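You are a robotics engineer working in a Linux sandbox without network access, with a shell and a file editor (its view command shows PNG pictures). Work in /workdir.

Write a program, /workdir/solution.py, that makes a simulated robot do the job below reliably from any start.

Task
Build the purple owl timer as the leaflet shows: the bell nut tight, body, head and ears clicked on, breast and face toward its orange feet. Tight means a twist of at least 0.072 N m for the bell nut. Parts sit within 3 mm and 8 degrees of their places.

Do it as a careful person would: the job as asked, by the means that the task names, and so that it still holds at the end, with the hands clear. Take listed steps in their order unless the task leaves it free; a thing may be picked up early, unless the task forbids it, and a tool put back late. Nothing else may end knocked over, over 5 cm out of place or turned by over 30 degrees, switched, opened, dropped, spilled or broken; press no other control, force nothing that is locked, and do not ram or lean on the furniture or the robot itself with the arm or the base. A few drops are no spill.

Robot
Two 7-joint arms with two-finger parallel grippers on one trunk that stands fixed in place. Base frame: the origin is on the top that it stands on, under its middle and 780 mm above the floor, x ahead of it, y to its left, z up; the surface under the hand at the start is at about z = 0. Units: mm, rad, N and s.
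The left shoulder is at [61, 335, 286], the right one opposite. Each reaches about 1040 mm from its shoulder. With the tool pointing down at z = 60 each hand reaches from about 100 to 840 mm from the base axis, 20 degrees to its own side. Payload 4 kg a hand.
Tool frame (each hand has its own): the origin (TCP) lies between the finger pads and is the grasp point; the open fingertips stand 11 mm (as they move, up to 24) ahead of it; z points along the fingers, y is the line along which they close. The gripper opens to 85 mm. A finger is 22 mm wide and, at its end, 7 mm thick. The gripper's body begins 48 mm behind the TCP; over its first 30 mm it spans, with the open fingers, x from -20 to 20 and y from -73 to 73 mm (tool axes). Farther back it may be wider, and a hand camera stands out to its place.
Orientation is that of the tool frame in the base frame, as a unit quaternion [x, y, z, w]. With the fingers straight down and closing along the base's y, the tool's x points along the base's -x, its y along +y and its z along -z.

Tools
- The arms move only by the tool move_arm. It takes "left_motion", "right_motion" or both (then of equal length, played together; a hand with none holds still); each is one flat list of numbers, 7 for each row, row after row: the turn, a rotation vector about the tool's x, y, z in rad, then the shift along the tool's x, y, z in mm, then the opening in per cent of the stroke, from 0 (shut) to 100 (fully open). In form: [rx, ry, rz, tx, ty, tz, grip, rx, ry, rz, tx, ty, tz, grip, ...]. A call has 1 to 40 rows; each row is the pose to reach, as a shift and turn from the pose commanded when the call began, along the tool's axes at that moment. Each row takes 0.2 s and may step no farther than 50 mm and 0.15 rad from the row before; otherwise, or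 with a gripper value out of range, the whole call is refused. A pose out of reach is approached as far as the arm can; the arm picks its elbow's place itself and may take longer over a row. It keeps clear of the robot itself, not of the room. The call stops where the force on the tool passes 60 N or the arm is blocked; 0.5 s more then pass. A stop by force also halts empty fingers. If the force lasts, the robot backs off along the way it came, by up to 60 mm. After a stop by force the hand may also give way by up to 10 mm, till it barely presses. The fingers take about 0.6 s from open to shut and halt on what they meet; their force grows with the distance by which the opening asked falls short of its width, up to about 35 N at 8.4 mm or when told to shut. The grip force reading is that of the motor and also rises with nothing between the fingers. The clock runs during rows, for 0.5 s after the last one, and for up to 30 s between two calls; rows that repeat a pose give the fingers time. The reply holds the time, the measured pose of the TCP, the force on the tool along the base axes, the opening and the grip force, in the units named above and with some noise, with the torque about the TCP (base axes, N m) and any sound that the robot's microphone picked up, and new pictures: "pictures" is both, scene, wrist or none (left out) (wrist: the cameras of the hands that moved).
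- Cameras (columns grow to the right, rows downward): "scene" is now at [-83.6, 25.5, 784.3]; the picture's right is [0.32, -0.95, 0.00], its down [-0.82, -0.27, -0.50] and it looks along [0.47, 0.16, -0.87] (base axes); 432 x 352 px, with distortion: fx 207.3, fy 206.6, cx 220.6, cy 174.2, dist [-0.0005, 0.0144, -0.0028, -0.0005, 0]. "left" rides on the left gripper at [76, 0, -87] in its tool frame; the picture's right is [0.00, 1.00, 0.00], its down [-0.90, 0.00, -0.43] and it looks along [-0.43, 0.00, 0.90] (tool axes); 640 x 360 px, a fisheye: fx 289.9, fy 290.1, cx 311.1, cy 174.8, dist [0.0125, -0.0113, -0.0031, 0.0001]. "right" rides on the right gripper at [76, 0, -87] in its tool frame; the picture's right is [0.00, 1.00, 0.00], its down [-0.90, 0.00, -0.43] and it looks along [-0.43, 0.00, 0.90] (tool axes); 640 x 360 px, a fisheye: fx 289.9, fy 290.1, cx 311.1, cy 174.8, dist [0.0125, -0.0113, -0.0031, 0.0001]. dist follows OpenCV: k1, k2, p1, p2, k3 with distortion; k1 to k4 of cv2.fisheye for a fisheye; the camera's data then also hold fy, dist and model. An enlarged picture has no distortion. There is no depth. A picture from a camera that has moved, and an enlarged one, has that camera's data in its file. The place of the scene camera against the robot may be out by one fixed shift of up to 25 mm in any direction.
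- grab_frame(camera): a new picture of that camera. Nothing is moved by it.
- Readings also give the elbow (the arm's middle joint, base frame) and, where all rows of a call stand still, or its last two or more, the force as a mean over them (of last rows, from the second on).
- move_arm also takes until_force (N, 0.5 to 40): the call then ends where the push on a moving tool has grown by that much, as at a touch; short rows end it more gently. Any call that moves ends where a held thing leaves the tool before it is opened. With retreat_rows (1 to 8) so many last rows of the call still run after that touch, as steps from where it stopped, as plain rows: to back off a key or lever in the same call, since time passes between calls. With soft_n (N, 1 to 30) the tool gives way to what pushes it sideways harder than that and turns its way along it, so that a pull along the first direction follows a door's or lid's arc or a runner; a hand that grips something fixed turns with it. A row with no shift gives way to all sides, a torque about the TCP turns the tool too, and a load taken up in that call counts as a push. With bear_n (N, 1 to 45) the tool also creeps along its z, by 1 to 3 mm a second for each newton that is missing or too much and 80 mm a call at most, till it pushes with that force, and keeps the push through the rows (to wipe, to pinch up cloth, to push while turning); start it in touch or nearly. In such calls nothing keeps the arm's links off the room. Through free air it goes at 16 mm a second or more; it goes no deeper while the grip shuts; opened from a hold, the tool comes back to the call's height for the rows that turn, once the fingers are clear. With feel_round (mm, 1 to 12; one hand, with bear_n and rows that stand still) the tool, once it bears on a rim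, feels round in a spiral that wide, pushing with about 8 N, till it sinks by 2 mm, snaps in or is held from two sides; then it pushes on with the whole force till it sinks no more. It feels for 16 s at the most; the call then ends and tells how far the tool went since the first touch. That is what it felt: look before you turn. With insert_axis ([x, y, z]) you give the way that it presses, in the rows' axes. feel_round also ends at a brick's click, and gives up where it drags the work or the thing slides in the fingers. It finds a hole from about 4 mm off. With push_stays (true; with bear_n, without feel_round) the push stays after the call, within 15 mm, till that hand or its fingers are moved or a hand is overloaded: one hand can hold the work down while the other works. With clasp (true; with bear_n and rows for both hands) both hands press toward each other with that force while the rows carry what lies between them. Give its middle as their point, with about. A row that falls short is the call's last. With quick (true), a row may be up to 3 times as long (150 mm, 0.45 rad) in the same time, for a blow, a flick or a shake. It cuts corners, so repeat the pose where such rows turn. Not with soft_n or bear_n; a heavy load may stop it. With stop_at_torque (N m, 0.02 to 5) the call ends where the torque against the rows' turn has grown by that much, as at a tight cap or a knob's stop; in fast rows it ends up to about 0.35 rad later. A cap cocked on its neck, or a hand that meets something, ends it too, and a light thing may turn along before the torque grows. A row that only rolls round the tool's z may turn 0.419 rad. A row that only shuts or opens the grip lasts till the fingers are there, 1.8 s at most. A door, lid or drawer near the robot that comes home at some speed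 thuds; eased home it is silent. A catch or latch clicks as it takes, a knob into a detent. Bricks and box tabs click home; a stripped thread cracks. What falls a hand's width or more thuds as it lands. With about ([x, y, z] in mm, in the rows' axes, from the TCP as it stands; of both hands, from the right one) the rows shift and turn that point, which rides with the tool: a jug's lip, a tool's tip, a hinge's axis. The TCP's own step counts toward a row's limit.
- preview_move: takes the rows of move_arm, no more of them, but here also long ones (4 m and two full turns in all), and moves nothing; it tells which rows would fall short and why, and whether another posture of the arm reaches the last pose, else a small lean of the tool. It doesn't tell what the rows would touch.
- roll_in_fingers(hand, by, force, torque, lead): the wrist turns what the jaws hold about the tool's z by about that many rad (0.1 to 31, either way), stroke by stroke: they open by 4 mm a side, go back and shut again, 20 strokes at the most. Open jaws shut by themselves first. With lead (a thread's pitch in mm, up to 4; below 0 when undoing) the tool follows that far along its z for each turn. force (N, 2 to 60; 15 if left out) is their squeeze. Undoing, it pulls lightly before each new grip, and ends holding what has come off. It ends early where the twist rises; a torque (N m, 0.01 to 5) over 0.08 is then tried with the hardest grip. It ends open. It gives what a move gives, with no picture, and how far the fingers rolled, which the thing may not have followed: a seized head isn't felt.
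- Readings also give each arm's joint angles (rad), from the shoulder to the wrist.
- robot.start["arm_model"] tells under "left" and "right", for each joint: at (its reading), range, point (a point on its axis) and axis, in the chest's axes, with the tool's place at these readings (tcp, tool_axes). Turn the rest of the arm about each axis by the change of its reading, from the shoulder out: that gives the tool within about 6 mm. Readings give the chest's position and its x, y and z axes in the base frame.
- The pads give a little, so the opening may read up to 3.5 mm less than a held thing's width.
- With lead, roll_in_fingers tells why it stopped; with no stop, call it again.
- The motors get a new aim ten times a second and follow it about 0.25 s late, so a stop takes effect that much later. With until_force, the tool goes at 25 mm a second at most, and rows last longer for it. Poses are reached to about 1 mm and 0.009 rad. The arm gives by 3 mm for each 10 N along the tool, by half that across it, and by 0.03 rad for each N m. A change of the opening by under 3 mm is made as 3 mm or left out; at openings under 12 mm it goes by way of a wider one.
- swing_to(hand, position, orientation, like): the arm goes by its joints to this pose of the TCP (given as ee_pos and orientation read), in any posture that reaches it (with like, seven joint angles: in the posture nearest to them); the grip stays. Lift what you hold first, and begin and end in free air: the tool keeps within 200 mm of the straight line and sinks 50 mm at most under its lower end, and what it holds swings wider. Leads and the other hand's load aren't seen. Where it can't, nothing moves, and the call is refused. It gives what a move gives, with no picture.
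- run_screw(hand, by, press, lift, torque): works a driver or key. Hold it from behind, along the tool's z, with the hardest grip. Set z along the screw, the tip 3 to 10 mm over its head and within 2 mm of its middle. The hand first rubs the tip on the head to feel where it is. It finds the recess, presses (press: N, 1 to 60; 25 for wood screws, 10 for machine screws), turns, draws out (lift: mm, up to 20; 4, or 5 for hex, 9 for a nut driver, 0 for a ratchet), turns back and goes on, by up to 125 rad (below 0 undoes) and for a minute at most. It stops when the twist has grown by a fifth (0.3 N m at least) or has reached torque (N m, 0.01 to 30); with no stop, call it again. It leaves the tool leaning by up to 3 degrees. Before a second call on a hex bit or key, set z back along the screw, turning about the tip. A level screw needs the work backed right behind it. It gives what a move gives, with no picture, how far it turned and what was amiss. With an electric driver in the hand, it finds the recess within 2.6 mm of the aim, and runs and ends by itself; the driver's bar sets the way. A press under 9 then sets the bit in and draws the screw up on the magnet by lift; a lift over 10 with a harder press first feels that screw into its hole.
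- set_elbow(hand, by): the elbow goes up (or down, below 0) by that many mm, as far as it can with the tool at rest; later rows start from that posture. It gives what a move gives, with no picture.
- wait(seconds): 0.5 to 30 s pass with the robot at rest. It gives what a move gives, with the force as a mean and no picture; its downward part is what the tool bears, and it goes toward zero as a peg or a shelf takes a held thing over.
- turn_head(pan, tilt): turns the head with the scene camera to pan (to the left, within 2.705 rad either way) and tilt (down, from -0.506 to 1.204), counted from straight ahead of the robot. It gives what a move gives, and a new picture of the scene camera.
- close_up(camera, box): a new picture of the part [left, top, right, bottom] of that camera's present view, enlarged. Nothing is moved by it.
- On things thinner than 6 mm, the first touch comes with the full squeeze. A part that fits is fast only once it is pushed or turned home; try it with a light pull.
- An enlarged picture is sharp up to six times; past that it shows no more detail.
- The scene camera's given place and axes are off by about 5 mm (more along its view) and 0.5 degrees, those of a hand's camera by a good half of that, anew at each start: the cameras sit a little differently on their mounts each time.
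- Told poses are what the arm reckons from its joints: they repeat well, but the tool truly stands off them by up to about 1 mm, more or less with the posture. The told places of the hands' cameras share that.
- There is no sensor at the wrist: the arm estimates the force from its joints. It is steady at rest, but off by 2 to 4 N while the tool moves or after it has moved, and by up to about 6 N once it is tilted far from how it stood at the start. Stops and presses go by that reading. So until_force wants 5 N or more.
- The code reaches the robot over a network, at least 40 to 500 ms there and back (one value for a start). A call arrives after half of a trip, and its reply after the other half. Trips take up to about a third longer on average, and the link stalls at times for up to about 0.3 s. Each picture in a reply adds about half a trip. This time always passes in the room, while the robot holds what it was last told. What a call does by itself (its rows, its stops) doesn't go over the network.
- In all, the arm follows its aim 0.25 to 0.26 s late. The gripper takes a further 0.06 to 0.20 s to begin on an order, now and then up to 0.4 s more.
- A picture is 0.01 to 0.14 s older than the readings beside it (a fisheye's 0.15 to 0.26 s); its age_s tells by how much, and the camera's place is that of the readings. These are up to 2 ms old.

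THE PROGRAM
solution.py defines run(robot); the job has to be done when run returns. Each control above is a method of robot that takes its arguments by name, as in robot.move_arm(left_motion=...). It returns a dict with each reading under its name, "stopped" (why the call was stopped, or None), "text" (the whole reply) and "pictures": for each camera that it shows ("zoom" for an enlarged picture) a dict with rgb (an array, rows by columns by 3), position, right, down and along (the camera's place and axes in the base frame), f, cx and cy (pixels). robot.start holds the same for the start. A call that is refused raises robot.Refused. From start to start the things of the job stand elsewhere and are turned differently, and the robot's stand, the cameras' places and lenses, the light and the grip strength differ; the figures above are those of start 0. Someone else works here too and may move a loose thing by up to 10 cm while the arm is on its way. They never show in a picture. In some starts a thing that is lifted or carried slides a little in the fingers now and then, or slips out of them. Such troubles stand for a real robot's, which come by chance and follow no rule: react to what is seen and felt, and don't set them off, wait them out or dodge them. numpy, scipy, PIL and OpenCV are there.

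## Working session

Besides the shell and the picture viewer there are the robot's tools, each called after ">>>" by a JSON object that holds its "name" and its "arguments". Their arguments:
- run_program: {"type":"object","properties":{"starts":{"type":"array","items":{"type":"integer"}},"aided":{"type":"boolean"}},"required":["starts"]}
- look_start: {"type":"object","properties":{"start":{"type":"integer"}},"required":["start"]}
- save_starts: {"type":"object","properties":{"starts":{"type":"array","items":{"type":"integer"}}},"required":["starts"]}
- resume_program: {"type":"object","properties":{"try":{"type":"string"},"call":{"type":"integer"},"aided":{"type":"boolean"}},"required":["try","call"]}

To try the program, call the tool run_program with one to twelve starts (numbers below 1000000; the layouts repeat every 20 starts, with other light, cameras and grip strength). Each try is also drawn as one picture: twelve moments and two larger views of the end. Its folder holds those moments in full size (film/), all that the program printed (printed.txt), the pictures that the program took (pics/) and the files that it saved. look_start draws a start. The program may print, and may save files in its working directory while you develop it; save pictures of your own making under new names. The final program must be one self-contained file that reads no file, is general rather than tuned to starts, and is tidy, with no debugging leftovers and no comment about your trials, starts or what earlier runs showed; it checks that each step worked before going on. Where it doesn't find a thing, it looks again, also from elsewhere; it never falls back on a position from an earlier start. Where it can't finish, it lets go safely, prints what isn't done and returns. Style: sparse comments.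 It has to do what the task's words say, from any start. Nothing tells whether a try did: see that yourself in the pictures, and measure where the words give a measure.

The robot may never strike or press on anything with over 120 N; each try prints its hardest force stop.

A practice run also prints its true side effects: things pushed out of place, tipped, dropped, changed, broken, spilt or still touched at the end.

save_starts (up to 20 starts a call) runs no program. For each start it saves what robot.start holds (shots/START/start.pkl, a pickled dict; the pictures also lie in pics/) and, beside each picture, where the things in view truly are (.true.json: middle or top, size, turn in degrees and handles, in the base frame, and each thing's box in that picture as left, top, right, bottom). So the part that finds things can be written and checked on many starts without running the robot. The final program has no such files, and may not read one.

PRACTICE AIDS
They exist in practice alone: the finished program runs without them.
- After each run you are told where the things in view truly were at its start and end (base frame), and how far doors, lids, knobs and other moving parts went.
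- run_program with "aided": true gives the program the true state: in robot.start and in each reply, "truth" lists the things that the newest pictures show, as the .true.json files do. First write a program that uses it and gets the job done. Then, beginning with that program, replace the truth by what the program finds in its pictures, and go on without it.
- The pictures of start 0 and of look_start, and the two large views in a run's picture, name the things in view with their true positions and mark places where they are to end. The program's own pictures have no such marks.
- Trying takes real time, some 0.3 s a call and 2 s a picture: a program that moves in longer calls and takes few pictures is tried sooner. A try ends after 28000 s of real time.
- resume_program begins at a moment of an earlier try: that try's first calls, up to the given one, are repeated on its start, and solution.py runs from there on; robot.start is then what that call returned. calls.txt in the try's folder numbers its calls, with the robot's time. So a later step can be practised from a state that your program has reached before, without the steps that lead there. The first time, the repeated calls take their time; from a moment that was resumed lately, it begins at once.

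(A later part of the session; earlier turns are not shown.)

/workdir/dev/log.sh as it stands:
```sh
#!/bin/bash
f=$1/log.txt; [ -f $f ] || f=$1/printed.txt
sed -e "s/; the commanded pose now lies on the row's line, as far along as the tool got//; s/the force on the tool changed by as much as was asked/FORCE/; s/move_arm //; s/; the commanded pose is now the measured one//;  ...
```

```bash
cd /workdir && cat src/c_hand.py src/d_parts.py
```

```text
# ---------------------------------------------------------------- the hands

PARKS = {"left": (260, 670, 330), "right": (330, -430, 400)}
WRIST, NEAREST, FARTHEST = 310.0, 243.0, 735.0
PALM = [(-25, 25, 0, 45, -78, -48), (-45, 45, 0, 45, -200, -78), (45, 100, 0, 40, -125, -66),
        (-60, 60, 0, 60, -370, -200)]


def tool_at(spot):
    """The tool's pose for a spot: x, y, z, yaw, and tilt about the line along which the fingers close."""
    (c, cos), (s, sin) = np.cos(spot[3:]), np.sin(spot[3:])
    return np.array([[-c * cos, -s, -c * sin, spot[0]], [-s * cos, c, -s * sin, spot[1]],
                     [sin, 0, -cos, spot[2]], [0, 0, 0, 1]])


def spot_of(tool, near):
    """The spot for a tool pose, with its yaw within half a turn of near."""
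    return np.r_[tool[:3, 3], near + wrap(yaw_of(tool) - near), np.arctan2(tool[2, 0], -tool[2, 2])]


def above(spot, height):
    return spot + (0, 0, height, 0, 0)


def path(last, stops, pace, turn):
    spots = []
    for stop in stops:
        steps = max(norm(stop[:3] - last[:3]) / pace, norm(stop[3:] - last[3:]) / turn, 1)
        spots += list(np.linspace(last, stop, int(np.ceil(steps)) + 1)[1:])
        last = stop
    return spots


@functools.cache
def hand_cloud(width):
    """Points on the hand's outside, in the tool's frame."""
    points = []
    for box in finger_boxes(width) + PALM:
        ranges = np.reshape(box, (3, 2))
        grid = np.array(list(itertools.product(*[np.linspace(a, b, 2 + int((b - a) / 16)) for a, b in ranges])))
        points.append(grid[((grid == ranges[:, 0]) | (grid == ranges[:, 1])).any(1)])
    points = np.concatenate(points)
    return np.vstack([points, points * (1, -1, 1)])


def clearance(tool, width, points):
    """The least distance, up to 8 mm, from the hand to these points."""
    boxes = np.reshape(finger_boxes(width) + PALM, (-1, 3, 2))
    q = apply(inv(tool), points)
    q = q[q[:, 2] < 33, None]
    q[..., 1] = abs(q[..., 1])
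    gaps = np.maximum(np.maximum(boxes[..., 0] - q, q - boxes[..., 1]), 0)
    return np.sqrt((gaps ** 2).sum(2).min(initial=64))


class Hand:
    def __init__(self, robot, side):
        self.robot, self.side, self.reply = robot, side, robot.start
        model = robot.start["arm_model"][side]
        self.shoulder = np.array(robot.start["chest position"]) + (*model["point"][0][:2], 0)
        self.swivel_sense, self.roll_sense = np.sign(np.array(model["axis"])[[0, 6], 2])
        self.opening = min(self.width, 85)
        self.lens = robot.start["pictures"][side]
        self.told = self.mount = inv(self.tool) @ camera_of(self.lens)
        self.calibrated, self.clicks = False, 0
        self.resync()

    def reading(self, name):
        return np.array(self.reply[f"{self.side}_{name}"], float)

    @property
    def tool(self):
        return pose(self.reading("ee_pos"), Rotation.from_quat(self.reading("orientation")).as_rotvec())

    @property
    def width(self):
        return float(self.reading("width"))

    def easy_yaw(self, point):
        """The yaw that puts the last joint in the middle of its range."""
        return np.arctan2(*(point[:2] - self.shoulder[:2])[::-1]) - np.pi

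    def resync(self):
        self.aim = self.tool
        self.spot = spot_of(self.aim, self.easy_yaw(self.aim[:3, 3]) + self.roll_sense * self.reading("joint angles")[6])

    def eased(self, spot):
        """The same pose, with the yaw that this hand would take it at."""
        easy = self.easy_yaw(spot)
        return np.r_[spot[:3], easy + wrap(spot[3] - easy), spot[4]]

    def strain(self, spot):
        """How near the arm comes to its limits at this spot: 0 at ease, 1 or more out of reach."""
        wrist = apply(tool_at(spot), -WRIST * Z)
        span = norm(wrist - self.shoulder)
        roll = abs(spot[3] - self.easy_yaw(wrist))
        return max(0, (NEAREST + 34 - span) / 30, (span - FARTHEST + 34) / 30, (roll - 1.9) / 0.8,
                   (200 - norm(wrist[:2])) / 90)

    def weigh(self, options):
        """The costs of these options with this arm's strain added, and their spots as it would take them."""
        spots = np.array([self.eased(spot) for _, spot, _ in options])
        strains = np.array([max(self.strain(spot), self.strain(above(spot, 60))) for spot in spots])
        return np.where(strains < 1, 4 * strains, np.inf) + [cost for cost, _, _ in options], spots

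    def motion(self, spots):
        rows, turn = [], np.zeros(3)
        for spot in spots:
            step = inv(self.aim) @ tool_at(spot)
            short = turn_of(step)
            turn = min(short, short - 2 * np.pi * unit(short), key=lambda w: norm(w - turn))
            rows += [*turn, *step[:3, 3], self.opening / 0.85]
        return {f"{self.side}_motion": [float(v) for v in rows]}

    def reaches(self, *stops):
        try:
            return "short" not in self.robot.preview_move(**self.motion(path(self.spot, stops, 150, 0.6)[:40]))["text"]
        except self.robot.Refused:
            return False

    def move(self, *stops, opening=None, pace=45, rest=1, **options):
        """Goes straight from stop to stop. Returns whether it got to the last one."""
        if opening is not None:
            self.opening = min(opening, 85)
        spots = path(self.spot, stops or [self.spot], pace, 0.13)
        spots += spots[-1:] * rest
        while spots:
            count = 40 if np.ptp([self.spot, *spots], axis=0)[3:].sum() < 2.9 else 22
            some, spots = spots[:count], spots[count:]
            self.reply = self.robot.move_arm(**self.motion(some), pictures="none", **options)
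            heard = str(self.reply.get("heard"))
            self.clicks += ("snap" in heard or "click" in heard) - ("pop" in heard)
            if self.reply["stopped"]:
                trail = np.linspace([self.spot, *some[:-1]], some, 20).reshape(-1, 5)
                some = [trail[np.argmin(norm(trail[:, :3] - self.reading("ee_pos"), axis=1))]]
            self.spot, self.aim = some[-1], tool_at(some[-1])
            error = inv(self.aim) @ self.tool
            if norm(error[:3, 3]) > 1.5 or norm(turn_of(error)) > 0.015:
                self.resync()
            if self.opening == 0 and "left the tool" in str(self.reply["stopped"]):
                raise Trouble("it slipped out of the fingers")
            if self.reply["stopped"] or norm(error[:3, 3]) > 4:
                return False
        return True

    def go(self, *stops, **options):
        """A move through free air."""
        if not self.move(*stops, **options):
            if self.reply["stopped"] or norm(self.spot[:2] - stops[-1][:2]) > 15 or not self.move(stops[-1], **options):
                raise Trouble(f"the {self.side} arm fell short")

    def lower(self, spot, force=8, pace=2.5):
        """Goes down to spot till something firm is in the way. Returns the height that is left."""
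        for _ in range(4):
            height = self.spot[2]
            if self.move(spot, pace=pace, until_force=force) or self.spot[2] > height - 1 or self.spot[2] < spot[2] + 3:
                break
        return self.reading("ee_pos")[2] - spot[2]

    def shut(self):
        self.move(opening=0, rest=2)
        return self.width

    def park(self):
        """Goes up and aside, and takes the posture with the elbow on top."""
        place = np.array(PARKS[self.side], float)
        self.move(above(self.spot, max(0, 280 - self.spot[2])), rest=0)
        self.move(np.r_[place, self.spot[3], 0], rest=0)
        yaw = self.easy_yaw(place)
        quaternion = Rotation.from_matrix(tool_at(np.r_[place, yaw, 0])[:3, :3]).as_quat()
        with contextlib.suppress(self.robot.Refused):
            self.reply = self.robot.swing_to(hand=self.side, position=place.tolist(), orientation=quaternion.tolist(),
                                             like=[self.swivel_sense * (yaw + np.pi), 0.2, 0, 1.6, 0, 1.35, 0])
        self.resync()

    def calibrate(self):
        """Finds how the camera really sits on the hand, from where it shows the fingers."""
        self.move(opening=60, rest=3)
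        view, fingers = self.look(apply(self.tool, 5 * Z), 44), finger_shape(self.width)
        view.blockers, fingers.prisms = [], []
        seen, score = fit([view], fingers, [view.tool], (9, 9, 13, 0, 0, 0), (4, 4, 6, 0.005, 0.005, 0.005),
                          frame=view.camera, step=0.8, tries=6)
        if score > 0.66:
            self.mount, self.calibrated = inv(seen) @ view.camera, True

    def look(self, point, radius):
        """An enlarged view of the ball around point."""
        q = apply(inv(self.tool @ self.mount), point)
        half = np.clip(self.lens["f"] * radius / norm(q), 54, 175)
        middle = (self.lens["cx"], self.lens["cy"]) + self.lens["f"] * np.arctan2(norm(q[:2]), q[2]) * unit(q[:2])
        middle = np.clip(middle, half, np.array(self.lens["rgb"].shape[1::-1]) - half)
        box = [int(v) for v in (*(middle - half), *(middle + half))]
        picture = self.robot.close_up(camera=self.side, box=box)["pictures"]["zoom"]
        tool = camera_of(picture) @ inv(self.told)
        return View(picture, tool @ self.mount, tool, self.width, point, radius)


# ---------------------------------------------------------------- the parts

def across(*degrees):
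    return np.radians([half + d for half in (0, 180) for d in degrees])


ANY_YAW = across(*range(0, 180, 6))
HALF_TURN = pose(turn=np.pi * Z)


class Grip(NamedTuple):
    """The pads meet the part's axis at height, aside of their middle and back from their tips, at an angle to it."""
    width: float
    height: float
    angle: float
    aside: float
    back: float
    yaws: np.ndarray

    def spots(self, T):
        axis = T[:3, 2]
        lying = np.hypot(*axis[:2]) > 0.2
        for yaw in np.arctan2(axis[1], axis[0]) + across(0) if lying else yaw_of(T) + self.yaws:
            lean = np.arctan2(axis @ (np.cos(yaw), np.sin(yaw), 0), axis[2])
            spot = np.r_[apply(T, self.height * Z), yaw, wrap(self.angle + lean)]
            spot[:3] = apply(tool_at(spot), (-self.aside, 0, self.back - fingertip(self.width)))
            yield spot


class Part:
    """top and side: width and height of the grip when it stands and when it lies; yaws: its grips, if it has a front.

    drops: heights over the seat to let go at; slack: how far over its seat it may come to rest before it is fastened."""

    def __init__(self, name, shape, colour, parent=None, seat=(0, 0, 0), top=(0, 0), side=None, yaws=None,
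                 drops=(0,), slack=0, push=0):
        self.name, self.shape, self.colour, self.parent, self.seat = name, shape, colour, parent, pose(seat)
        self.top, self.side, self.yaws, self.drops, self.slack, self.push = top, side, yaws, drops, slack, push
        self.radius, self.height = norm(shape.cloud[:, :2], axis=1).max(), shape.cloud[:, 2].max()
        self.middle, self.size = self.height / 2 * Z, np.hypot(self.radius, self.height / 2)
        self.round, self.flat, self.threaded = yaws is None, name == "wing", name == "bell nut"
        self.pose, self.fitted = None, parent is None

    @property
    def place(self):
        return self.parent.pose @ self.seat

    @property
    def cloud(self):
        return apply(self.pose, self.shape.cloud)

    def resting(self, yaw, lean, level):
        """Its pose, with its middle over the origin, when it leans so on that level."""
        T = pose(turn=yaw * Z) @ pose(turn=lean * X) @ pose(-self.middle)
        return pose((level - apply(T, self.shape.cloud)[:, 2].min()) * Z) @ T

    def grips(self, target):
        """The ways to hold it on its way to target, each with a cost."""
        if lean_of(self.pose) < 0.3 and lean_of(target) < 0.3:
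            width, height = self.top
            tilts = [0] if self.threaded and np.allclose(target, self.place) else np.radians(range(-24, 25, 6))
            return [(12 * abs(tilt) + (tilt < 0),
                     Grip(width, height + 4 + 9 * np.sin(abs(tilt)), tilt, 0, 4, ANY_YAW if self.round else self.yaws))
                    for tilt in tilts]
        yaws, backs = (across(90), (0, 1.5)) if self.flat else (across(*range(0, 180, 30)), (2.5, 4.5, 7))
        return [(6 / (back + 1) + abs(aside) / 7, Grip(*self.side, angle, aside, back, yaws))
                for angle in np.radians(range(-180, 180, 10)) for aside in (-7, 0, 7) for back in backs]


def leaflet():
    """The base, then the other parts in the order in which they go on."""
    grey, brass, purple = (0.02, 0.03), (0.25, 0.85), (0.32, -0.45)
    base = Part("base", base_shape(), grey, yaws=across(0))
    body = Part("body", body_shape(), purple, base, (0, 0, 16), (54, 52), (54, 55.5), ANY_YAW, slack=4.5, push=32)
    head = Part("head", head_shape(), purple, body, (0, 0, 54), (56, 12), (56, 21), across(0), slack=3, push=32)
    gears = [Part(f"{name} gear", sleeve_shape(6, 13, 2.2, 3.15, teeth), colour, base, (*PINS[name], PLATE),
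                  (12, 4.5), (2 * teeth - 1, 2), drops=(5, 10, 13), slack=16)
             for name, teeth, colour in (("white", 8.5, grey), ("red", 7.5, (0.78, 0.15)), ("gold", 9.5, brass))]
    return [
        base, *gears,
        Part("spring barrel", sleeve_shape(11, 13, 3.4, 4.3, 12.5), (-0.05, -0.1), base, (0, 0, PLATE), (22, 6), (24, 3),
             drops=(9, 12), slack=16),
        Part("bridge", bridge_shape(), brass, base, (0, 0, 35), (17, 4.5), (17, 8), across(-10, -5, 0, 5, 10),
             slack=4.5),
        Part("bell", bell_shape(), grey, base, (0, 0, 39.6), (42, 1.3), (42, 3), slack=7),
        Part("bell nut", sleeve_shape(8.8, 11, 3.2, 4.1), brass, base, (0, 0, 49.6), (17.6, 2), (17.6, 5.5), slack=8),
        body,
        *[Part("wing", wing_shape(), (0.25, -0.2), body, (0, y, 16), (6, 34), (26, 22), across(0), slack=6)
          for y in (44.6, -44.6)],
        head,
        *[Part("ear", ear_shape(), (0.57, 0.77), head, (0, y, 38), (13.8, 1.5), (13.8, 4), slack=6, push=25)
          for y in (13.5, -13.5)]]


def judge(view, part, T):
    """How well the part's edges and colour at T agree with the view, 0 to 1."""
    hues = view.hues(apply(T, part.shape.cloud * (0.75, 0.75, 1)))
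    if len(hues) < 0.4 * len(part.shape.cloud):
        return 0.0
    return match(view, part.shape, T) * np.sqrt(np.percentile(likeness(hues, part.colour), 70))


def detect(view, part, level, leans, most=None):
    """(score, pose) for the likeliest patches of the view, as the part standing or lying on this level."""
    turns = np.radians(range(0, 360, 15))
    rests = [part.resting(yaw, lean, level) for lean in np.radians(leans)
             for yaw in (turns[:1] if part.round and abs(np.sin(lean)) < 0.01 else turns)]
    step, span = 0.7 + part.size / 25, 4 + 0.4 * part.size
    tip, turn = 0.2 * any(leans), 0.3 * (any(leans) or not part.round)
    spread, blockers, found = (9, 9, 3 * any(leans), tip, tip, turn), view.blockers, []
    girth = (0.4 if part.flat and not any(leans) else 0.8) * part.size
    seeds = view.patches(part.colour, girth * view.scale(pose(view.point)))
    middles = view.on_level(seeds, apply(rests[0], part.middle)[2])
    seeds = seeds[(abs(middles - view.point)[:, :2].max(1) < 0.85 * view.radius) & ~view.blocked(middles)]
    for uv in seeds[:most or (16 if len(rests) == 1 else 6 if len(rests) < 30 else 4)]:
        guesses = [pose(view.on_level([uv], apply(T, part.middle)[2])[0] * (1, 1, 0)) @ T for T in rests]
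        view.blockers = blockers[:1]
        T, _ = fit([view], part.shape, guesses, (span, span, 0, 0, 0, 0), spread, step=step, tries=min(len(rests) + 2, 5))
        if lean_of(T) > 0.3 and not (part.round or part.flat):
            T, _ = fit([view], part.shape, [T @ pose(turn=a * Z) for a in turns], (4, 4, 0, 0, 0, 0), spread, step=step)
        view.blockers = blockers
        found.append((judge(view, part, T), T))
    return found


def recognise(views, part, leans):
    """The best (score, pose) for part in two close views: as it last lay, or newly detected at one of these leans."""
    level, tip, found = part.cloud[:, 2].min(), 0.1 * (part.parent is not None), []
    for T in [part.pose, *[T for lean in leans for _, T in detect(views[0], part, level, [lean], most=4)]]:
        ray = unit(apply(T, part.middle) - views[0].camera[:3, 3])
        spread = (9, 9, 9, tip, tip, 0.2 * (lean_of(T) > 0.3 or not part.round))
        T, score = fit(views[::-1], part.shape, [pose(d * ray) @ T for d in np.arange(-50, 50, 2)], (2, 2, 0, 0, 0, 0),
                       spread, step=1)
        if part.shape.pale is not None and score > 0.3:
            T = max((T @ pose(turn=a * Z) for a in np.radians(range(0, 360, 4))),
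                    key=lambda turned: sum(match(view, part.shape, turned) for view in views))
            T, _ = fit(views, part.shape, [T], np.zeros(6), spread)
        if part.threaded and lean_of(T) > 2.8:
            T = T @ pose(2 * part.middle, np.pi * X)
        found.append((np.mean([judge(view, part, T) for view in views]), T))
    return max(found, key=score_of)
```

```bash
cd /workdir && cat src/e_bench.py src/f_find.py
```

```text
# ---------------------------------------------------------------- the board, and ways over it

WORK_AREA = (230, -80), (400, 430)
STEEPEST = np.radians(61)
JIG = 56


class Plan(NamedTuple):
    cost: float
    hand: Hand
    grip: Grip
    index: int
    pick: np.ndarray
    put: np.ndarray
    drop: float


class Bench:
    """What is known of the board and the things on it. The field is the part of it that the kit spans."""

    def __init__(self):
        self.parts = leaflet()
        self.base = self.parts[0]
        self.fixtures = np.zeros((0, 3))
        self.board, self.field = 30.0, np.array(WORK_AREA, float)

    def others(self, part):
        return [p for p in self.parts if p is not part and p.pose is not None]

    def obstacles(self, but):
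        return np.concatenate([self.fixtures, *[p.cloud for p in self.others(but)]])

    def add_fixtures(self):
        """Notes the jig round the base and the wings' holders."""
        jig = Shape().lathe([(40, 10), (JIG, 10), (JIG, 0)])
        holder = Shape().line(*[(x, y, 12) for y in (-7, 0, 7) for x in (-11, 11)])
        self.fixtures = np.concatenate([apply(self.base.pose, jig.cloud),
                                        *[apply(p.pose, holder.cloud) for p in self.others(None) if p.flat]])

    def taken(self, part, T):
        """Whether part at T would lie where another part is."""
        middle = apply(T, part.middle)[:2]
        return any(norm(apply(p.pose, p.middle)[:2] - middle) < (9 if p.fitted else 0.8 * p.radius)
                   or not p.fitted and norm(p.cloud[:, :2] - middle, axis=1).min() < 4
                   for p in self.others(part) if part.name == p.name or not p.fitted)

    def outside(self, points):
        return norm(points[..., :2] - np.clip(points[..., :2], *self.field), axis=-1)

    def overhang(self, points):
        """How far these points would have to rise to be safe from whatever may stand round the field."""
        unseen = np.minimum(20 * np.sqrt(np.maximum(self.outside(points) - 30, 0)), 240)
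        return (self.board + unseen - points[:, 2]).max()

    def tiles(self, margin):
        """Places to look at, so as to cover the field and this much more."""
        xs, ys = (np.linspace(a - margin, b + margin, 2 + int((b - a + 2 * margin) / 200)) for a, b in self.field.T)
        return [np.array([x, y]) for k, x in enumerate(xs) for y in ys[::1 if k % 2 else -1]]

    def free_places(self, part):
        """The three barest places in the field."""
        points = self.obstacles(part)[::3, :2]
        grid = np.array(list(itertools.product(*[np.arange(a, b + 1, 10) for a, b in self.field.T])))
        room = np.array([min(norm(points - p, axis=1).min(), part.radius + 45) for p in grid])
        room -= 0.12 * norm(grid - self.field.mean(0), axis=1)
        for _ in range(3):
            best = grid[np.argmax(room)]
            room[norm(grid - best, axis=1) < 60] = -np.inf
            yield np.r_[best, self.board]

    def route(self, start, end, opening, part=None, grasp=None):
        """The stops of a low way between two spots that passes over everything; part is in the hand."""
        corner = np.minimum(start[:2], end[:2]) - 600
        heights = np.full((600, 600), self.board + (0 if part else 62))
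        points = self.obstacles(part)
        np.maximum.at(heights, tuple(np.clip((points[:, :2] - corner) / 4, 0, 599).astype(int).T), points[:, 2])
        heights = ndimage.maximum_filter(heights, 5)
        cloud = hand_cloud(round(opening))
        if part:
            cloud = np.vstack([cloud, apply(grasp, part.shape.cloud)])

        def need(spot):
            q = apply(tool_at(spot), cloud)
            rise = (heights[tuple(((q[:, :2] - corner) / 4).astype(int).T)] - q[:, 2]).max() + 9
            return spot[2] + (rise if part else max(rise, self.overhang(q)))

        def through(via):
            way = np.array([start, *path(start, [via, end], 16, 0.16)])
            needs = np.array([need(spot) for spot in way])
            needs = np.maximum([max(start[2], needs[0]), *needs[:-1]], [*needs[1:], max(end[2], needs[-1])]).clip(needs)
            way[:, 2] = np.minimum(np.maximum.accumulate(needs), np.maximum.accumulate(needs[::-1])[::-1])
            return way

        side = np.r_[np.cross(Z, unit((end - start)[:3] * (1, 1, 0))), 0, 0]
        vias = [(start + end) / 2 + d * side for d in ((0, 45, -45, 90, -90, 130, -130) if part else (0,))]
        ways = [through(via) for via in vias[:1] + [via for via in vias[1:] if self.outside(via) == 0]]
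        way = min(ways, key=lambda w: (w[1:, 2] - self.board) @ norm(np.diff(w[:, :2], axis=0), axis=1))
        bends = norm(np.diff(way, 2, axis=0), axis=1) > 0.01
        return [way[0], *way[1:-1][bends], way[-1], end]

    def options(self, part, T, grip, opening, drops):
        """For each of the grip's spots with part at T: a cost, the spot, and how far it was raised."""
        own, points = apply(T, part.shape.cloud), self.obstacles(part)
        points = points[(norm(points[:, :2] - T[:2, 3], axis=1) < 200) & (points[:, 2] > own[:, 2].min() - 3)]
        for spot in grip.spots(T):
            outer = apply(tool_at(spot), hand_cloud(round(grip.width)))
            if abs(spot[4]) > STEEPEST or outer[:, 2].min() < own[:, 2].min() - 0.5:
                yield np.inf, spot, 0
                continue
            cost, drop = min((8 / (clearance(tool_at(above(spot, drop)), opening, points) + 0.01) + 0.2 * drop, drop)
                             for drop in drops)
            exposed = max(self.overhang(outer), 0) * (0.02 + 0.15 * (abs(spot[4]) > 0.45))
            yield cost - 0.2 * drops[0] + exposed + 2 * spot[4] ** 2, above(spot, drop), drop

    def plans(self, part, target, drops, hands, busy):
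        """The ways to bring part to target, the best first."""
        plans, upright = [], lean_of(part.pose) < 0.3 and lean_of(target) < 0.3
        for cost, grip in part.grips(target):
            picks = list(self.options(part, part.pose, grip, grip.width + 12, (0,)))
            best = min(picks, key=lambda option: option[0])
            if best[0] > 14 or not upright and clearance(tool_at(best[1]), grip.width + 4, part.cloud) == 0:
                continue
            puts = list(self.options(part, target, grip, grip.width + 5, drops))
            for hand in hands:
                (a, starts), (b, ends) = (hand.weigh(options) for options in (picks, puts))
                turn = abs(ends[:, 3] - starts[:, 3:4])
                total = (a + 0.2 * abs(starts[:, 3] - hand.spot[3]))[:, None] + b + 0.3 * turn + (turn > 0.06)
                if upright and not part.round:
                    total[~np.eye(len(a), dtype=bool)] = np.inf
                plans += [Plan(cost + total[i, j] + (hand is not busy), hand, grip, i, starts[i], ends[j], puts[j][2])
                          for i, j in zip(*np.nonzero(total < 20))]
        return sorted(plans, key=lambda plan: plan.cost)


# ---------------------------------------------------------------- finding things

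LEANS = (0, 90, 110, 180)
DOUBTFUL, CLEAR = 0.3, 0.42


class Finder(Bench):
    def __init__(self, robot):
        super().__init__()
        self.robot, self.hands = robot, [Hand(robot, side) for side in ("left", "right")]
        self.hand, self.held, self.grasp = self.hands[0], None, None

    def travel(self, end, opening=None):
        hand = self.hand
        for _ in range(3):
            stops = self.route(hand.spot, end, max(hand.width, opening or 0), self.held, self.grasp)
            if hand.move(*stops, opening=opening, pace=22 if self.held else 45):
                return
            if hand.reply["stopped"]:
                raise Trouble(f"the {hand.side} hand met something on its way")
        raise Trouble(f"the {hand.side} arm fell short")

    def use(self, hand):
        """Parks the other arm and makes this one the working hand."""
        if hand is not self.hand:
            self.hand.park()
        self.hand = hand

    def calibrate(self):
        for offset in ((-40, 0), (-40, 80), (-40, -70), (-10, 130), (-70, 40)):
            spot = self.hand.eased(np.r_[apply(self.base.pose, (*offset, 105)), yaw_of(self.base.pose) + np.pi, 0])
            if not self.hand.calibrated and self.hand.reaches(*self.route(self.hand.spot, spot, 85)):
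                self.travel(spot, 60)
                self.hand.calibrate()

    def hover(self, point, turn=0.0, along=None, close=False):
        """Brings a hand to point, or as near as one gets safely; or aside of it, to look at it along a line."""
        for share in (0, 0.2, 0.4, 0.6):
            for hand in sorted(self.hands, key=lambda h: h is not self.hand):
                place = point + share * (np.array(PARKS[hand.side]) - point) * (1, 1, 0)
                spot = np.r_[place, hand.easy_yaw(place) + turn, 0]
                if along is not None:
                    spot[3] += wrap(2 * (along - spot[3])) / 2
                    spot[:3] = apply(tool_at(spot), 40 * X)
                spot[2] += max(0, self.overhang(apply(tool_at(spot), hand_cloud(85))))
                if hand.strain(spot) < 0.6:
                    self.use(hand)
                    if close:
                        self.calibrate()
                    if hand.reaches(*self.route(hand.spot, spot, 85)):
                        return self.travel(spot, 85)
        raise Trouble("no hand gets near enough to look")

    def headroom(self, part):
        tops = [p.cloud[:, 2].max() for p in [part, *self.others(part)] if norm((p.pose - part.pose)[:2, 3]) < 110]
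        return max(*tops, self.board + 50) + 40

    def tile(self, place, turn):
        self.hover(np.r_[place, self.board + 245], turn)
        return self.hand.look(np.r_[place, self.board], 130)

    def among(self, view, part):
        """The view, with the other parts in it as things that may hide part."""
        view.blockers[1:] = [(p.shape, p.pose) for p in self.others(part)
                             if norm(p.pose[:2, 3] - view.point[:2]) < 1.4 * view.radius + p.radius + p.height]
        return view

    def view(self, part, margin):
        return self.among(self.hand.look(apply(part.pose, part.middle), part.size + margin), part)

    def survey(self):
        for hand in self.hands:
            hand.park()
        base = self.base
        for turn, places in [(0, self.tiles(0)), (1.2, self.tiles(80))]:
            self.board, self.field, base.pose = 30, np.array(WORK_AREA, float), None
            views = {self.tile(place, turn): self.hand for place in places}
            seen = [found for view in views for found in detect(view, base, self.board, [0])]
            for score, base.pose in sorted(seen, key=score_of)[:-4:-1]:
                if score > 0.2 and self.inspect(base, [0]):
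                    self.board = base.pose[2, 3]
                    for view, hand in views.items():
                        view.camera = view.tool @ hand.mount
                    return self.take_stock(views)
        raise Trouble("the base is nowhere to be seen")

    def take_stock(self, views):
        """Places the parts by the clearest matches on the board; large ones first, as bits of them resemble small ones."""
        wood = min(views, key=lambda view: norm(view.point - self.base.pose[:3, 3])).ground(self.base.pose, JIG + 12)
        for _, group in itertools.groupby(sorted(self.parts[1:], key=lambda p: -p.size), lambda p: max(p.size, 15)):
            group = list(group)
            seen = [(score, T, kind.name) for kind in {p.name: p for p in group}.values() for view in views
                    for score, T in detect(self.among(view, kind), kind, self.board, [0])
                    if score > DOUBTFUL and norm((T - self.base.pose)[:2, 3]) > JIG
                    and norm(view.ground(T, kind.radius + 10) - wood) < 0.13]
            for _, T, name in sorted(seen, key=score_of, reverse=True):
                for part in group:
                    if part.name == name and part.pose is None and not self.taken(part, T):
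                        part.pose = T
        places = np.array([p.pose[:2, 3] for p in self.others(None)])
        self.field = np.array([places.min(0), places.max(0)])
        self.add_fixtures()

    def inspect(self, part, leans=LEANS, margin=25):
        """Takes part's pose from two close views. Returns how well they bear it out."""
        middle, views = apply(part.pose, part.middle), []
        for turn in (-0.7, 0.7):
            self.hover(np.r_[middle[:2], self.headroom(part)], turn, close=True)
            views.append(self.view(part, margin))
        score, T = recognise(views, part, leans)
        if score < DOUBTFUL or self.taken(part, T):
            return 0.0
        foot = self.board if abs(T[2, 3] - self.board) < 2 and part is not self.base else T[2, 3]
        part.pose = pose((*T[:2, 3], foot), yaw_of(T) * Z) if lean_of(T) < 0.15 else T
        return score

    def leads(self, part):
        """Poses at which a lost part may be, each with the margin to look round it."""
        last = self.base.pose[:2, 3]
        if part.pose is not None:
            last = part.pose[:2, 3]
            yield part.pose, 25
        for turn, margin in ((0, 0), (1.2, 60)):
            for k, place in enumerate([last, *sorted(self.tiles(margin), key=lambda p: norm(p - last))]):
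                part.pose = None
                view = self.among(self.tile(place, turn), part)
                seen = [found for leans in (LEANS[:1], LEANS[1:]) for found in detect(view, part, self.board, leans)]
                seen = [(score, T) for score, T in seen
                        if score > DOUBTFUL and not self.taken(part, T) and self.outside(T[:3, 3]) < 120]
                yield from [(T, 25) for _, T in sorted(seen, key=score_of)[:-3:-1]]
                if k == 0:
                    yield part.place, 45

    def find(self, part):
        """Follows the leads till one is clear, else takes the best. Returns whether there was any."""
        best = (0.0, None)
        for part.pose, margin in self.leads(part):
            best = max(best, (self.inspect(part, margin=margin), part.pose), key=score_of)
            if best[0] > CLEAR:
                break
        part.pose = best[1]
        return part.pose is not None

    def face(self, part):
        """Settles, from a slanting view of its front or back, which way a standing body or head faces."""
        self.hover(np.r_[part.pose[:2, 3], self.headroom(part)], along=yaw_of(part.pose), close=True)
        vote = faces_front(self.view(part, 10), part.shape, part.pose)
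        if abs(vote) < 0.25:
            raise Trouble("its front can't be told from its back")
        part.pose = part.pose if vote > 0 else part.pose @ HALF_TURN

    def measure(self, part, shift):
        """Takes part's place from a close view, if it is there. What is fitted to it goes along."""
        view, turn = self.view(part, shift + 6), 0.12 * (not part.round or lean_of(part.pose) > 0.3)
        span, spread = (0, 0.01) if part.fitted else (turn, 3 * turn)
        seen, score = fit([view], part.shape, [part.pose], (shift, shift, 0, 0, 0, span), (9, 9, 0, 0, 0, spread),
                          step=1 if part.radius > 20 else 0.6)
        if score < DOUBTFUL:
            return False
        if part.fitted:
            change = seen @ inv(part.pose)
            for p in self.parts:
                p.pose = rigid(change @ p.pose) if p.fitted else p.pose
        else:
            part.pose = seen
        return True
```

```bash
cd /workdir && cat src/g_job.py; cat dev/debug.py dev/drops.py dev/build.sh dev/brief.sh
```

```text
# ---------------------------------------------------------------- the job

class Job(Finder):
    def plan(self, part, target, drops=(0,)):
        """The best way to bring part to target that an arm can follow, or None. Its hand becomes the working one."""
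        plans = self.plans(part, target, drops, self.hands, self.hand)
        for hand in dict.fromkeys(plan.hand for plan in plans):
            self.use(hand)
            self.calibrate()
            failed = []
            for plan in (plan for plan in plans if plan.hand is hand):
                angles = np.r_[plan.pick[3], plan.put[3], 3 * plan.pick[4]]
                if len(failed) < 25 and all(norm(angles - other) > 0.3 for other in failed):
                    carry = self.route(plan.pick, plan.put, plan.grip.width, part, inv(tool_at(plan.pick)) @ part.pose)
                    if hand.reaches(*self.route(hand.spot, plan.pick, 85), *carry):
                        return plan
                    failed.append(angles)
        return None

    def rise(self, part):
        """How far the hand has to go up to be clear of part."""
        return part.cloud[:, 2].max() - apply(self.hand.tool, hand_cloud(round(self.hand.width)))[:, 2].min()

    def pick(self, part, plan):
        """Takes part. Returns False if it turns out to face another way than the plan supposed."""
        hand, grip = self.hand, plan.grip
        rise = part.cloud[:, 2].max() - apply(tool_at(plan.pick), hand_cloud(round(grip.width)))[:, 2].min()
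        self.travel(above(plan.pick, rise + 22), grip.width + 14)
        if not self.measure(part, 12):
            raise Trouble("it is not where it was")
        spot = list(grip.spots(part.pose))[plan.index]
        spot[3] = plan.pick[3] + wrap(spot[3] - plan.pick[3])
        if abs(spot[3] - plan.pick[3]) > 0.5:
            return False
        hand.go(above(spot, rise + 8), rest=0)
        if hand.lower(spot, 9, 5) > 2.5:
            raise Trouble("the hand met something on its way down")
        if not -4.5 < hand.shut() - grip.width < 3:
            raise Trouble("the fingers missed it")
        self.held, self.grasp = part, inv(hand.tool) @ part.pose
        self.grasp[1, 3] -= apply(self.grasp, grip.height * Z)[1]
        return True

    def check_grasp(self):
        """Takes from a picture how the held part lies between the fingers."""
        part = self.held
        part.pose = self.hand.tool @ self.grasp
        view = self.view(part, 8)
        seen, score = fit([view], part.shape, [view.tool @ self.grasp], (4, 0, 4, 0, 0.2, 0), (3, 0.4, 3, 0, 0.15, 0),
                          frame=view.tool @ pose(fingertip(view.width) * Z), step=0.6)
        if score > 0.4:
            self.grasp = inv(view.tool) @ seen

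    def let_go(self, spare=5):
        hand, part = self.hand, self.held
        part.pose, self.held = hand.tool @ self.grasp, None
        hand.move(opening=max(hand.width + spare + 1, 13), rest=2)
        hand.move(above(hand.spot, self.rise(part) + 4), pace=8, rest=0)

    def set_down(self, spot):
        self.travel(above(spot, 14))
        self.hand.lower(above(spot, -2), 6)
        self.let_go(20)

    def rearrange(self, part):
        """Stands part up in a bare place; else lays it there, or moves it there as it is, to go on from that."""
        rests = [pose(turn=yaw_of(self.base.pose) * Z), part.resting(0, np.pi / 2, 0),
                 part.resting(0, lean_of(part.pose), 0)]
        for rest, place in itertools.product(rests, self.free_places(part)):
            plan = self.plan(part, pose(place) @ rest)
            if plan:
                if self.pick(part, plan):
                    self.set_down(plan.put)
                    if self.inspect(part) < CLEAR:
                        raise Trouble("it did not stay where it was put")
                return
        raise Trouble("no hand can take it")

    def aim(self, target, yaw):
        """The spot that has the held part at target; a round part is held at this yaw."""
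        spot = spot_of(target @ inv(self.grasp), yaw)
        if self.held.round:
            spot[3] = yaw
        spot[:3] = 0
        spot[:3] = target[:3, 3] - apply(tool_at(spot), self.grasp[:3, 3])
        return spot

    def insert(self, part, plan):
        """Brings the held part down onto its seat, or as near to it as the plan lets it go. Returns that spot."""
        hand, points = self.hand, self.obstacles(part)
        if part.flat and abs(wrap(yaw_of(part.place @ inv(self.grasp)) - plan.put[3])) > np.pi / 2:
            self.grasp = self.grasp @ HALF_TURN
        entry = points[norm(points[:, :2] - part.place[:2, 3], axis=1) < part.radius + 3, 2].max() - part.place[2, 3]
        yaw, tilt = plan.put[3:]
        ahead = np.clip(30 + part.radius / 3 - 100 * tilt, -30, 60) * np.array([np.cos(yaw), np.sin(yaw), 0, 0, 0])
        self.travel(above(plan.put, entry - plan.drop + 20) + ahead)
        part.pose = hand.tool @ self.grasp
        self.measure(part.parent, 3)
        self.travel(above(self.aim(part.place, yaw), entry + 8))
        if abs(plan.grip.angle) > 0.45:
            self.check_grasp()
        for dx, dy in ((0, 0), (1.3, 0), (-1.3, 0), (0, 1.3), (0, -1.3), (2.6, 0), (-2.6, 0)):
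            spot = self.aim(pose(apply(pose(turn=yaw * Z), (dx, dy, 0))) @ part.place, yaw)
            hand.go(above(spot, hand.spot[2] - spot[2]), pace=5)
            left = hand.lower(above(spot, plan.drop - 2)) + plan.drop - 2
            if left < part.slack:
                return spot
            hand.go(above(hand.spot, 8), pace=5)
        raise Trouble("it does not go on")

    def click(self, part, spot, clicks):
        hand = self.hand
        for force in (part.push, 40):
            if hand.clicks <= clicks:
                hand.move(above(spot, -16), pace=1.5, until_force=force)
                if hand.reading("ft_force")[2] > 10:
                    hand.move(above(hand.spot, 0.3 * (hand.reading("ft_force")[2] - 7)))
        if hand.clicks <= clicks:
            raise Trouble("it does not click")

    def screw(self, part, spot):
        hand, tight = self.hand, False
        for _ in range(8):
            if hand.width > part.top[0] + 3:
                hand.opening = hand.width
                hand.go(np.r_[spot[:2], spot[2] + 2.5, hand.spot[3:]], pace=3)
            by, torque = (0.6, 0.14) if tight else (16, 0.1)
            hand.reply = self.robot.roll_in_fingers(hand=hand.side, by=by, lead=1.0, torque=torque, force=25)
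            hand.resync()
            stopped = "twist" in str(hand.reply["stopped"])
            if tight and stopped:
                return
            tight = stopped
        raise Trouble("it does not come tight")

    def sits(self, part):
        """Whether a close view shows part on its seat."""
        part.pose = part.place
        self.measure(part.parent, 3)
        part.pose = part.place
        view = self.view(part, 14)
        seen, score = fit([view], part.shape, [part.pose], (1, 1, 12, 0, 0, 0),
                          (0.7, 0.7, 9, 0.01, 0.01, 0.05 * (not part.round)))
        return score > 0.3 and -5 < seen[2, 3] - part.place[2, 3] < 2.6

    def over_seat(self, part, height):
        error = inv(part.place) @ part.pose
        twisted = not part.round and abs(wrap(yaw_of(error))) > 0.1
        return norm(error[:2, 3]) < 2 and error[2, 3] < height and lean_of(error) < 0.1 and not twisted

    def assemble(self, part):
        fastened = part.push > 0 or part.threaded
        if part.flat and part.pose[:3, 0] @ part.place[:3, 0] < 0:
            part.pose = part.pose @ HALF_TURN
        if not fastened and self.over_seat(part, 2):
            part.pose, part.fitted = part.place, True
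            return
        standing = lean_of(part.pose) < 0.3
        if standing and part.shape.pale is not None:
            self.face(part)
        plan = self.plan(part, part.place, part.drops) if standing or part.flat else None
        if plan is None:
            return self.rearrange(part)
        if not self.pick(part, plan):
            return
        clicks, there = self.hand.clicks, fastened and self.over_seat(part, part.slack)
        spot = self.aim(part.place, self.hand.spot[3]) if there else self.insert(part, plan)
        if part.push:
            self.click(part, spot, clicks)
        if part.threaded:
            self.screw(part, spot)
        self.let_go()
        if part.push and self.hand.clicks <= clicks:
            raise Trouble("it came off again")
        part.fitted = fastened
        self.travel(above(self.hand.spot, 22), 70)
        if not (self.sits(part) or fastened):
            raise Trouble("it is not on its seat")
        part.fitted = True

    def free_hand(self):
        """Sets down what the hand still holds, opens it and lifts it."""
        hand, part = self.hand, self.held
        if part:
            part.pose = hand.tool @ self.grasp
            try:
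                if hand.opening == 0 and hand.width > 3:
                    self.set_down(self.aim(pose(next(self.free_places(part)), yaw_of(part.pose) * Z), hand.spot[3]))
            except Trouble:
                part.pose = hand.tool @ self.grasp
        self.held = None
        hand.move(opening=max(hand.width + 6, 20), rest=2)
        hand.move(above(hand.spot, 40), pace=10, rest=0)
        hand.park()

    def fit_on(self, part):
        """Fits part, looking for it anew after any trouble. Returns whether it is on."""
        lost = part.pose is None or part.shape.pale is not None
        for _ in range(20):
            try:
                if lost and not self.find(part):
                    print(f"The {part.name} is nowhere to be seen.")
                    break
                lost = False
                self.assemble(part)
            except (Trouble, self.robot.Refused) as trouble:
                print(f"Fitting the {part.name}: {trouble}.")
                self.free_hand()
                lost = True
            if part.fitted:
                break
        return part.fitted


def run(robot):
    job = Job(robot)
    try:
        job.survey()
        for part in job.parts[1:]:
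            if not job.fit_on(part):
                break
    except (Trouble, robot.Refused) as trouble:
        print(f"Stopped: {trouble}.")
    job.free_hand()
    missing = [part.name for part in job.parts if not part.fitted]
    print("Not fitted: " + ", ".join(missing) if missing else "The owl timer is built.")


# ---- development only
import pickle, time, sys, traceback
np.set_printoptions(precision=2, suppress=True, linewidth=200)
_log, _print = open("log.txt", "w", buffering=1), print


def print(*a):
    _print(*a, file=_log)
    if sys._getframe(1).f_code.co_name in ("fit_on", "run") and "purpose" not in str(a[0]) and "RESULT" not in str(a[0]) or str(a[0]).startswith("!"):
        _print(*a)


_fit, _n, _truth, _calls = fit, [0], [[]], [0]
NAMES = {"base": "timer base", "bridge": "gear bridge", "bell": "timer bell", "body": "owl body", "head": "owl head", "wing": "owl wing", "ear": "ear tuft"}


def show(T):
    return "None" if T is None else f"{T[:3, 3].round(1)} yaw {np.degrees(yaw_of(T)):.1f} lean {np.degrees(lean_of(T)):.1f}"


def truth(part):
    ts = [t for t in _truth[0] if t["name"] == NAMES.get(part.name, part.name)]
    if not ts or part.pose is None:
        return ""
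    t = min(ts, key=lambda t: norm(np.array(t["centre"]) - apply(part.pose, part.middle)))
    return f"TRUE c {t['centre']} foot {t['foot_top_z'][0]} yaw {t['yaw'] + 90:.0f} tilt {t['tilt']}"


def overlay(view, shape, poses, text):
    img = np.ascontiguousarray(view.rgb[:, :, ::-1])
    for P, c in zip(poses, ((0, 0, 255), (0, 255, 0))):
        if P is not None:
            for u, v in view.project(apply(P, view.edges(shape, P)[0])):
                cv2.circle(img, (int(round(u * 4)), int(round(v * 4))), 4, c, -1, cv2.LINE_AA, 2)
    _n[0] += 1
    cv2.putText(img, text, (5, 630), 0, 0.8, (255, 255, 255), 2)
    cv2.imwrite(f"fit{_n[0]:03d}.jpg", img)
    return _n[0]


def fit(views, shape, guesses, span, *a, **k):
    found, score = _fit(views, shape, guesses, span, *a, **k)
    who = sys._getframe(1).f_code.co_name
    if who not in ("detect", "recognise") and np.any(span):
        n = overlay(views[0], shape, (guesses[0] if len(guesses) == 1 else None, found), f"{who} {score:.2f}")
        print(f"      fit{n:03d} {who} {score:.2f} {show(found)}" + (f" moved {(found - guesses[0])[:3, 3].round(1)}" if len(guesses) == 1 else ""))
    return found, score


class Spy:
    def __init__(self, robot):
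        self.r, self.start, self.Refused = robot, robot.start, robot.Refused

    def __getattr__(self, name):
        def call(**k):
            _calls[0] += 1
            n = _calls[0]
            r = getattr(self.r, name)(**k)
            if r.get("truth"):
                _truth[0] = r["truth"]
            if name == "close_up":
                pickle.dump(({a: b for a, b in r["pictures"]["zoom"].items() if a != "rgb"}, r.get("truth")), open(f"cam{n:03d}.pkl", "wb"))
            elif name == "preview_move":
                if "short" in r["text"]:
                    print("   ", n, r["text"][:160].replace("\n", " "))
            else:
                side = "left" if "left_motion" in k or k.get("hand") == "left" else "right"
                extra = {a: b for a, b in r.items() if not a.startswith(("left", "right", "chest", "head", "stopped in")) and a not in ("pictures", "truth", "text", "t") and b}
                print("   ", n, name, f"t={r.get('t')}", side[0], r.get(side + "_ee_pos"), "F", r.get(side + "_ft_force"), "w", r.get(side + "_width"), extra or "", r["text"][r["text"].find("short") - 80:][:200].replace("\n", " ") if "short" in r["text"].replace("shortly", "") else "")
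            return r
        return call


def logged(cls, name, after):
    inner = getattr(cls, name)

    def outer(self, *a, **k):
        t0 = time.process_time()
        out = inner(self, *a, **k)
        print(f"[{_calls[0]}] {name}", after(self, out, *a), f"({time.process_time() - t0:.1f}s)")
        return out
    setattr(cls, name, outer)


logged(Job, "plan", lambda s, p, part, *a: f"{part.name} " + ("NONE" if p is None else f"{p.cost:.1f} {p.hand.side} {p.pick} {p.put} {p.drop} {p.grip[:5]}"))
logged(Job, "measure", lambda s, ok, part, *a: f"{part.name} {ok} {show(part.pose)} {truth(part)}" + (held_note(s) if s.held else ""))
logged(Job, "inspect", lambda s, ok, part, *a: f"{part.name} {ok:.2f} {show(part.pose)} {truth(part)}")
logged(Job, "face", lambda s, ok, part: f"{part.name} {show(part.pose)} {truth(part)}")
logged(Job, "find", lambda s, ok, part: f"{part.name} {ok} {show(part.pose)} {truth(part)}")
logged(Job, "sits", lambda s, ok, part: f"{part.name} {ok} {truth(part)}")
def held_note(s):
    s.held.pose = s.hand.tool @ s.grasp
    if s.robot.start.get("truth"):
        s.robot.close_up(camera=s.hand.side, box=[250, 180, 370, 300])
    return f"\n[{_calls[0]}] in_hand {s.held.name} gain 0 off [] thinks {show(s.held.pose)} {truth(s.held)}"


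logged(Job, "check_grasp", lambda s, o: held_note(s))
logged(Job, "pick", lambda s, o, *a: held_note(s) if o else "")
logged(Job, "insert", lambda s, spot, part, plan: f"{part.name} left {(s.hand.tool[:3, 3] - spot[:3]).round(1)}")
logged(Job, "take_stock", lambda s, o, v: "\n" + "\n".join(f"      {p.name} {show(p.pose)}" for p in s.parts))
logged(Hand, "calibrate", lambda s, o: f"{s.side} {s.calibrated} {(inv(s.told) @ s.mount)[:3, 3]} {np.degrees(turn_of(inv(s.told) @ s.mount))}")
_recognise, _ff = recognise, faces_front


def faces_front(*a):
    v = _ff(*a)
    print(f"      vote {v:.2f}")
    return v


def recognise(views, part, leans):
    score, T = _recognise(views, part, leans)
    ns = [overlay(v, part.shape, (None, T), f"{part.name} {score:.2f}") for v in views]
    print(f"      fit{ns[0]:03d} inspect {score:.2f} {show(T)}")
    job = sys._getframe(1).f_locals["self"]
    pickle.dump(dict(views=[(dict(rgb=cv2.imencode(".png", w.rgb)[1], f=w.f, cx=w.centre[0], cy=w.centre[1]), w.camera, w.tool, w.width, w.point, w.radius) for w in views],
                     index=job.parts.index(part), poses=[p.pose for p in job.parts], fitted=[p.fitted for p in job.parts], board=job.board, field=job.field,
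                     fixtures=job.fixtures, truth=_truth[0], leans=leans, result=(score, T)), open(f"insp{_calls[0]:03d}.pkl", "wb"))
    return score, T


_run = run


def run(robot):
    _run(Spy(robot))
    print("cpu", time.process_time())


# ---- development only: lets parts fall on purpose to practise the recovery
_travel, _dropped, _fit_on = Job.travel, set(), Job.fit_on
_rng = np.random.default_rng()
ONLY = globals().get("ONLY")


def travel(self, end, opening=None):
    part, hand = self.held, self.hand
    if part and part not in _dropped and sys._getframe(1).f_code.co_name == "insert":
        _dropped.add(part)
        if _rng.random() < 0.75:
            way = path(hand.spot, self.route(hand.spot, end, hand.width, part, self.grasp), 22, 0.13)
            k = int(_rng.uniform(0.25, 1) * (len(way) - 1))
            hand.move(*way[:max(k - 2, 1)], pace=23, rest=0)
            hand.move(*way[max(k - 2, 1):k + 2], opening=hand.width + 12, pace=23, rest=0)
            print(f"DROP {part.name} at row {k} of {len(way)}", way[k])
            raise Trouble("dropped on purpose")
    return _travel(self, end, opening)


def fit_on(self, part):
    ok = _fit_on(self, part)
    print("RESULT", part.name, ok)
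    return ok or part.name not in ("body", "head")


Job.travel, Job.fit_on = travel, fit_on
#!/bin/bash
# usage: build.sh final | truth | debug
cd /workdir
cat src/[a-z]_*.py > solution.py
if [ "$1" != final ]; then
  [ "$1" = truth ] && echo -e "\nTRUTH = True" >> solution.py || echo -e "\nTRUTH = False" >> solution.py
  cat dev/debug.py >> solution.py
  [ -n "$2" ] && cat "$2" >> solution.py
fi
python -c "import solution"
#!/bin/bash
/workdir/dev/log.sh $1 | grep -v "^ *[0-9]* t=.*[0-9] *$" | grep -v "fit[0-9]* inspect" | grep -v swing_to
```

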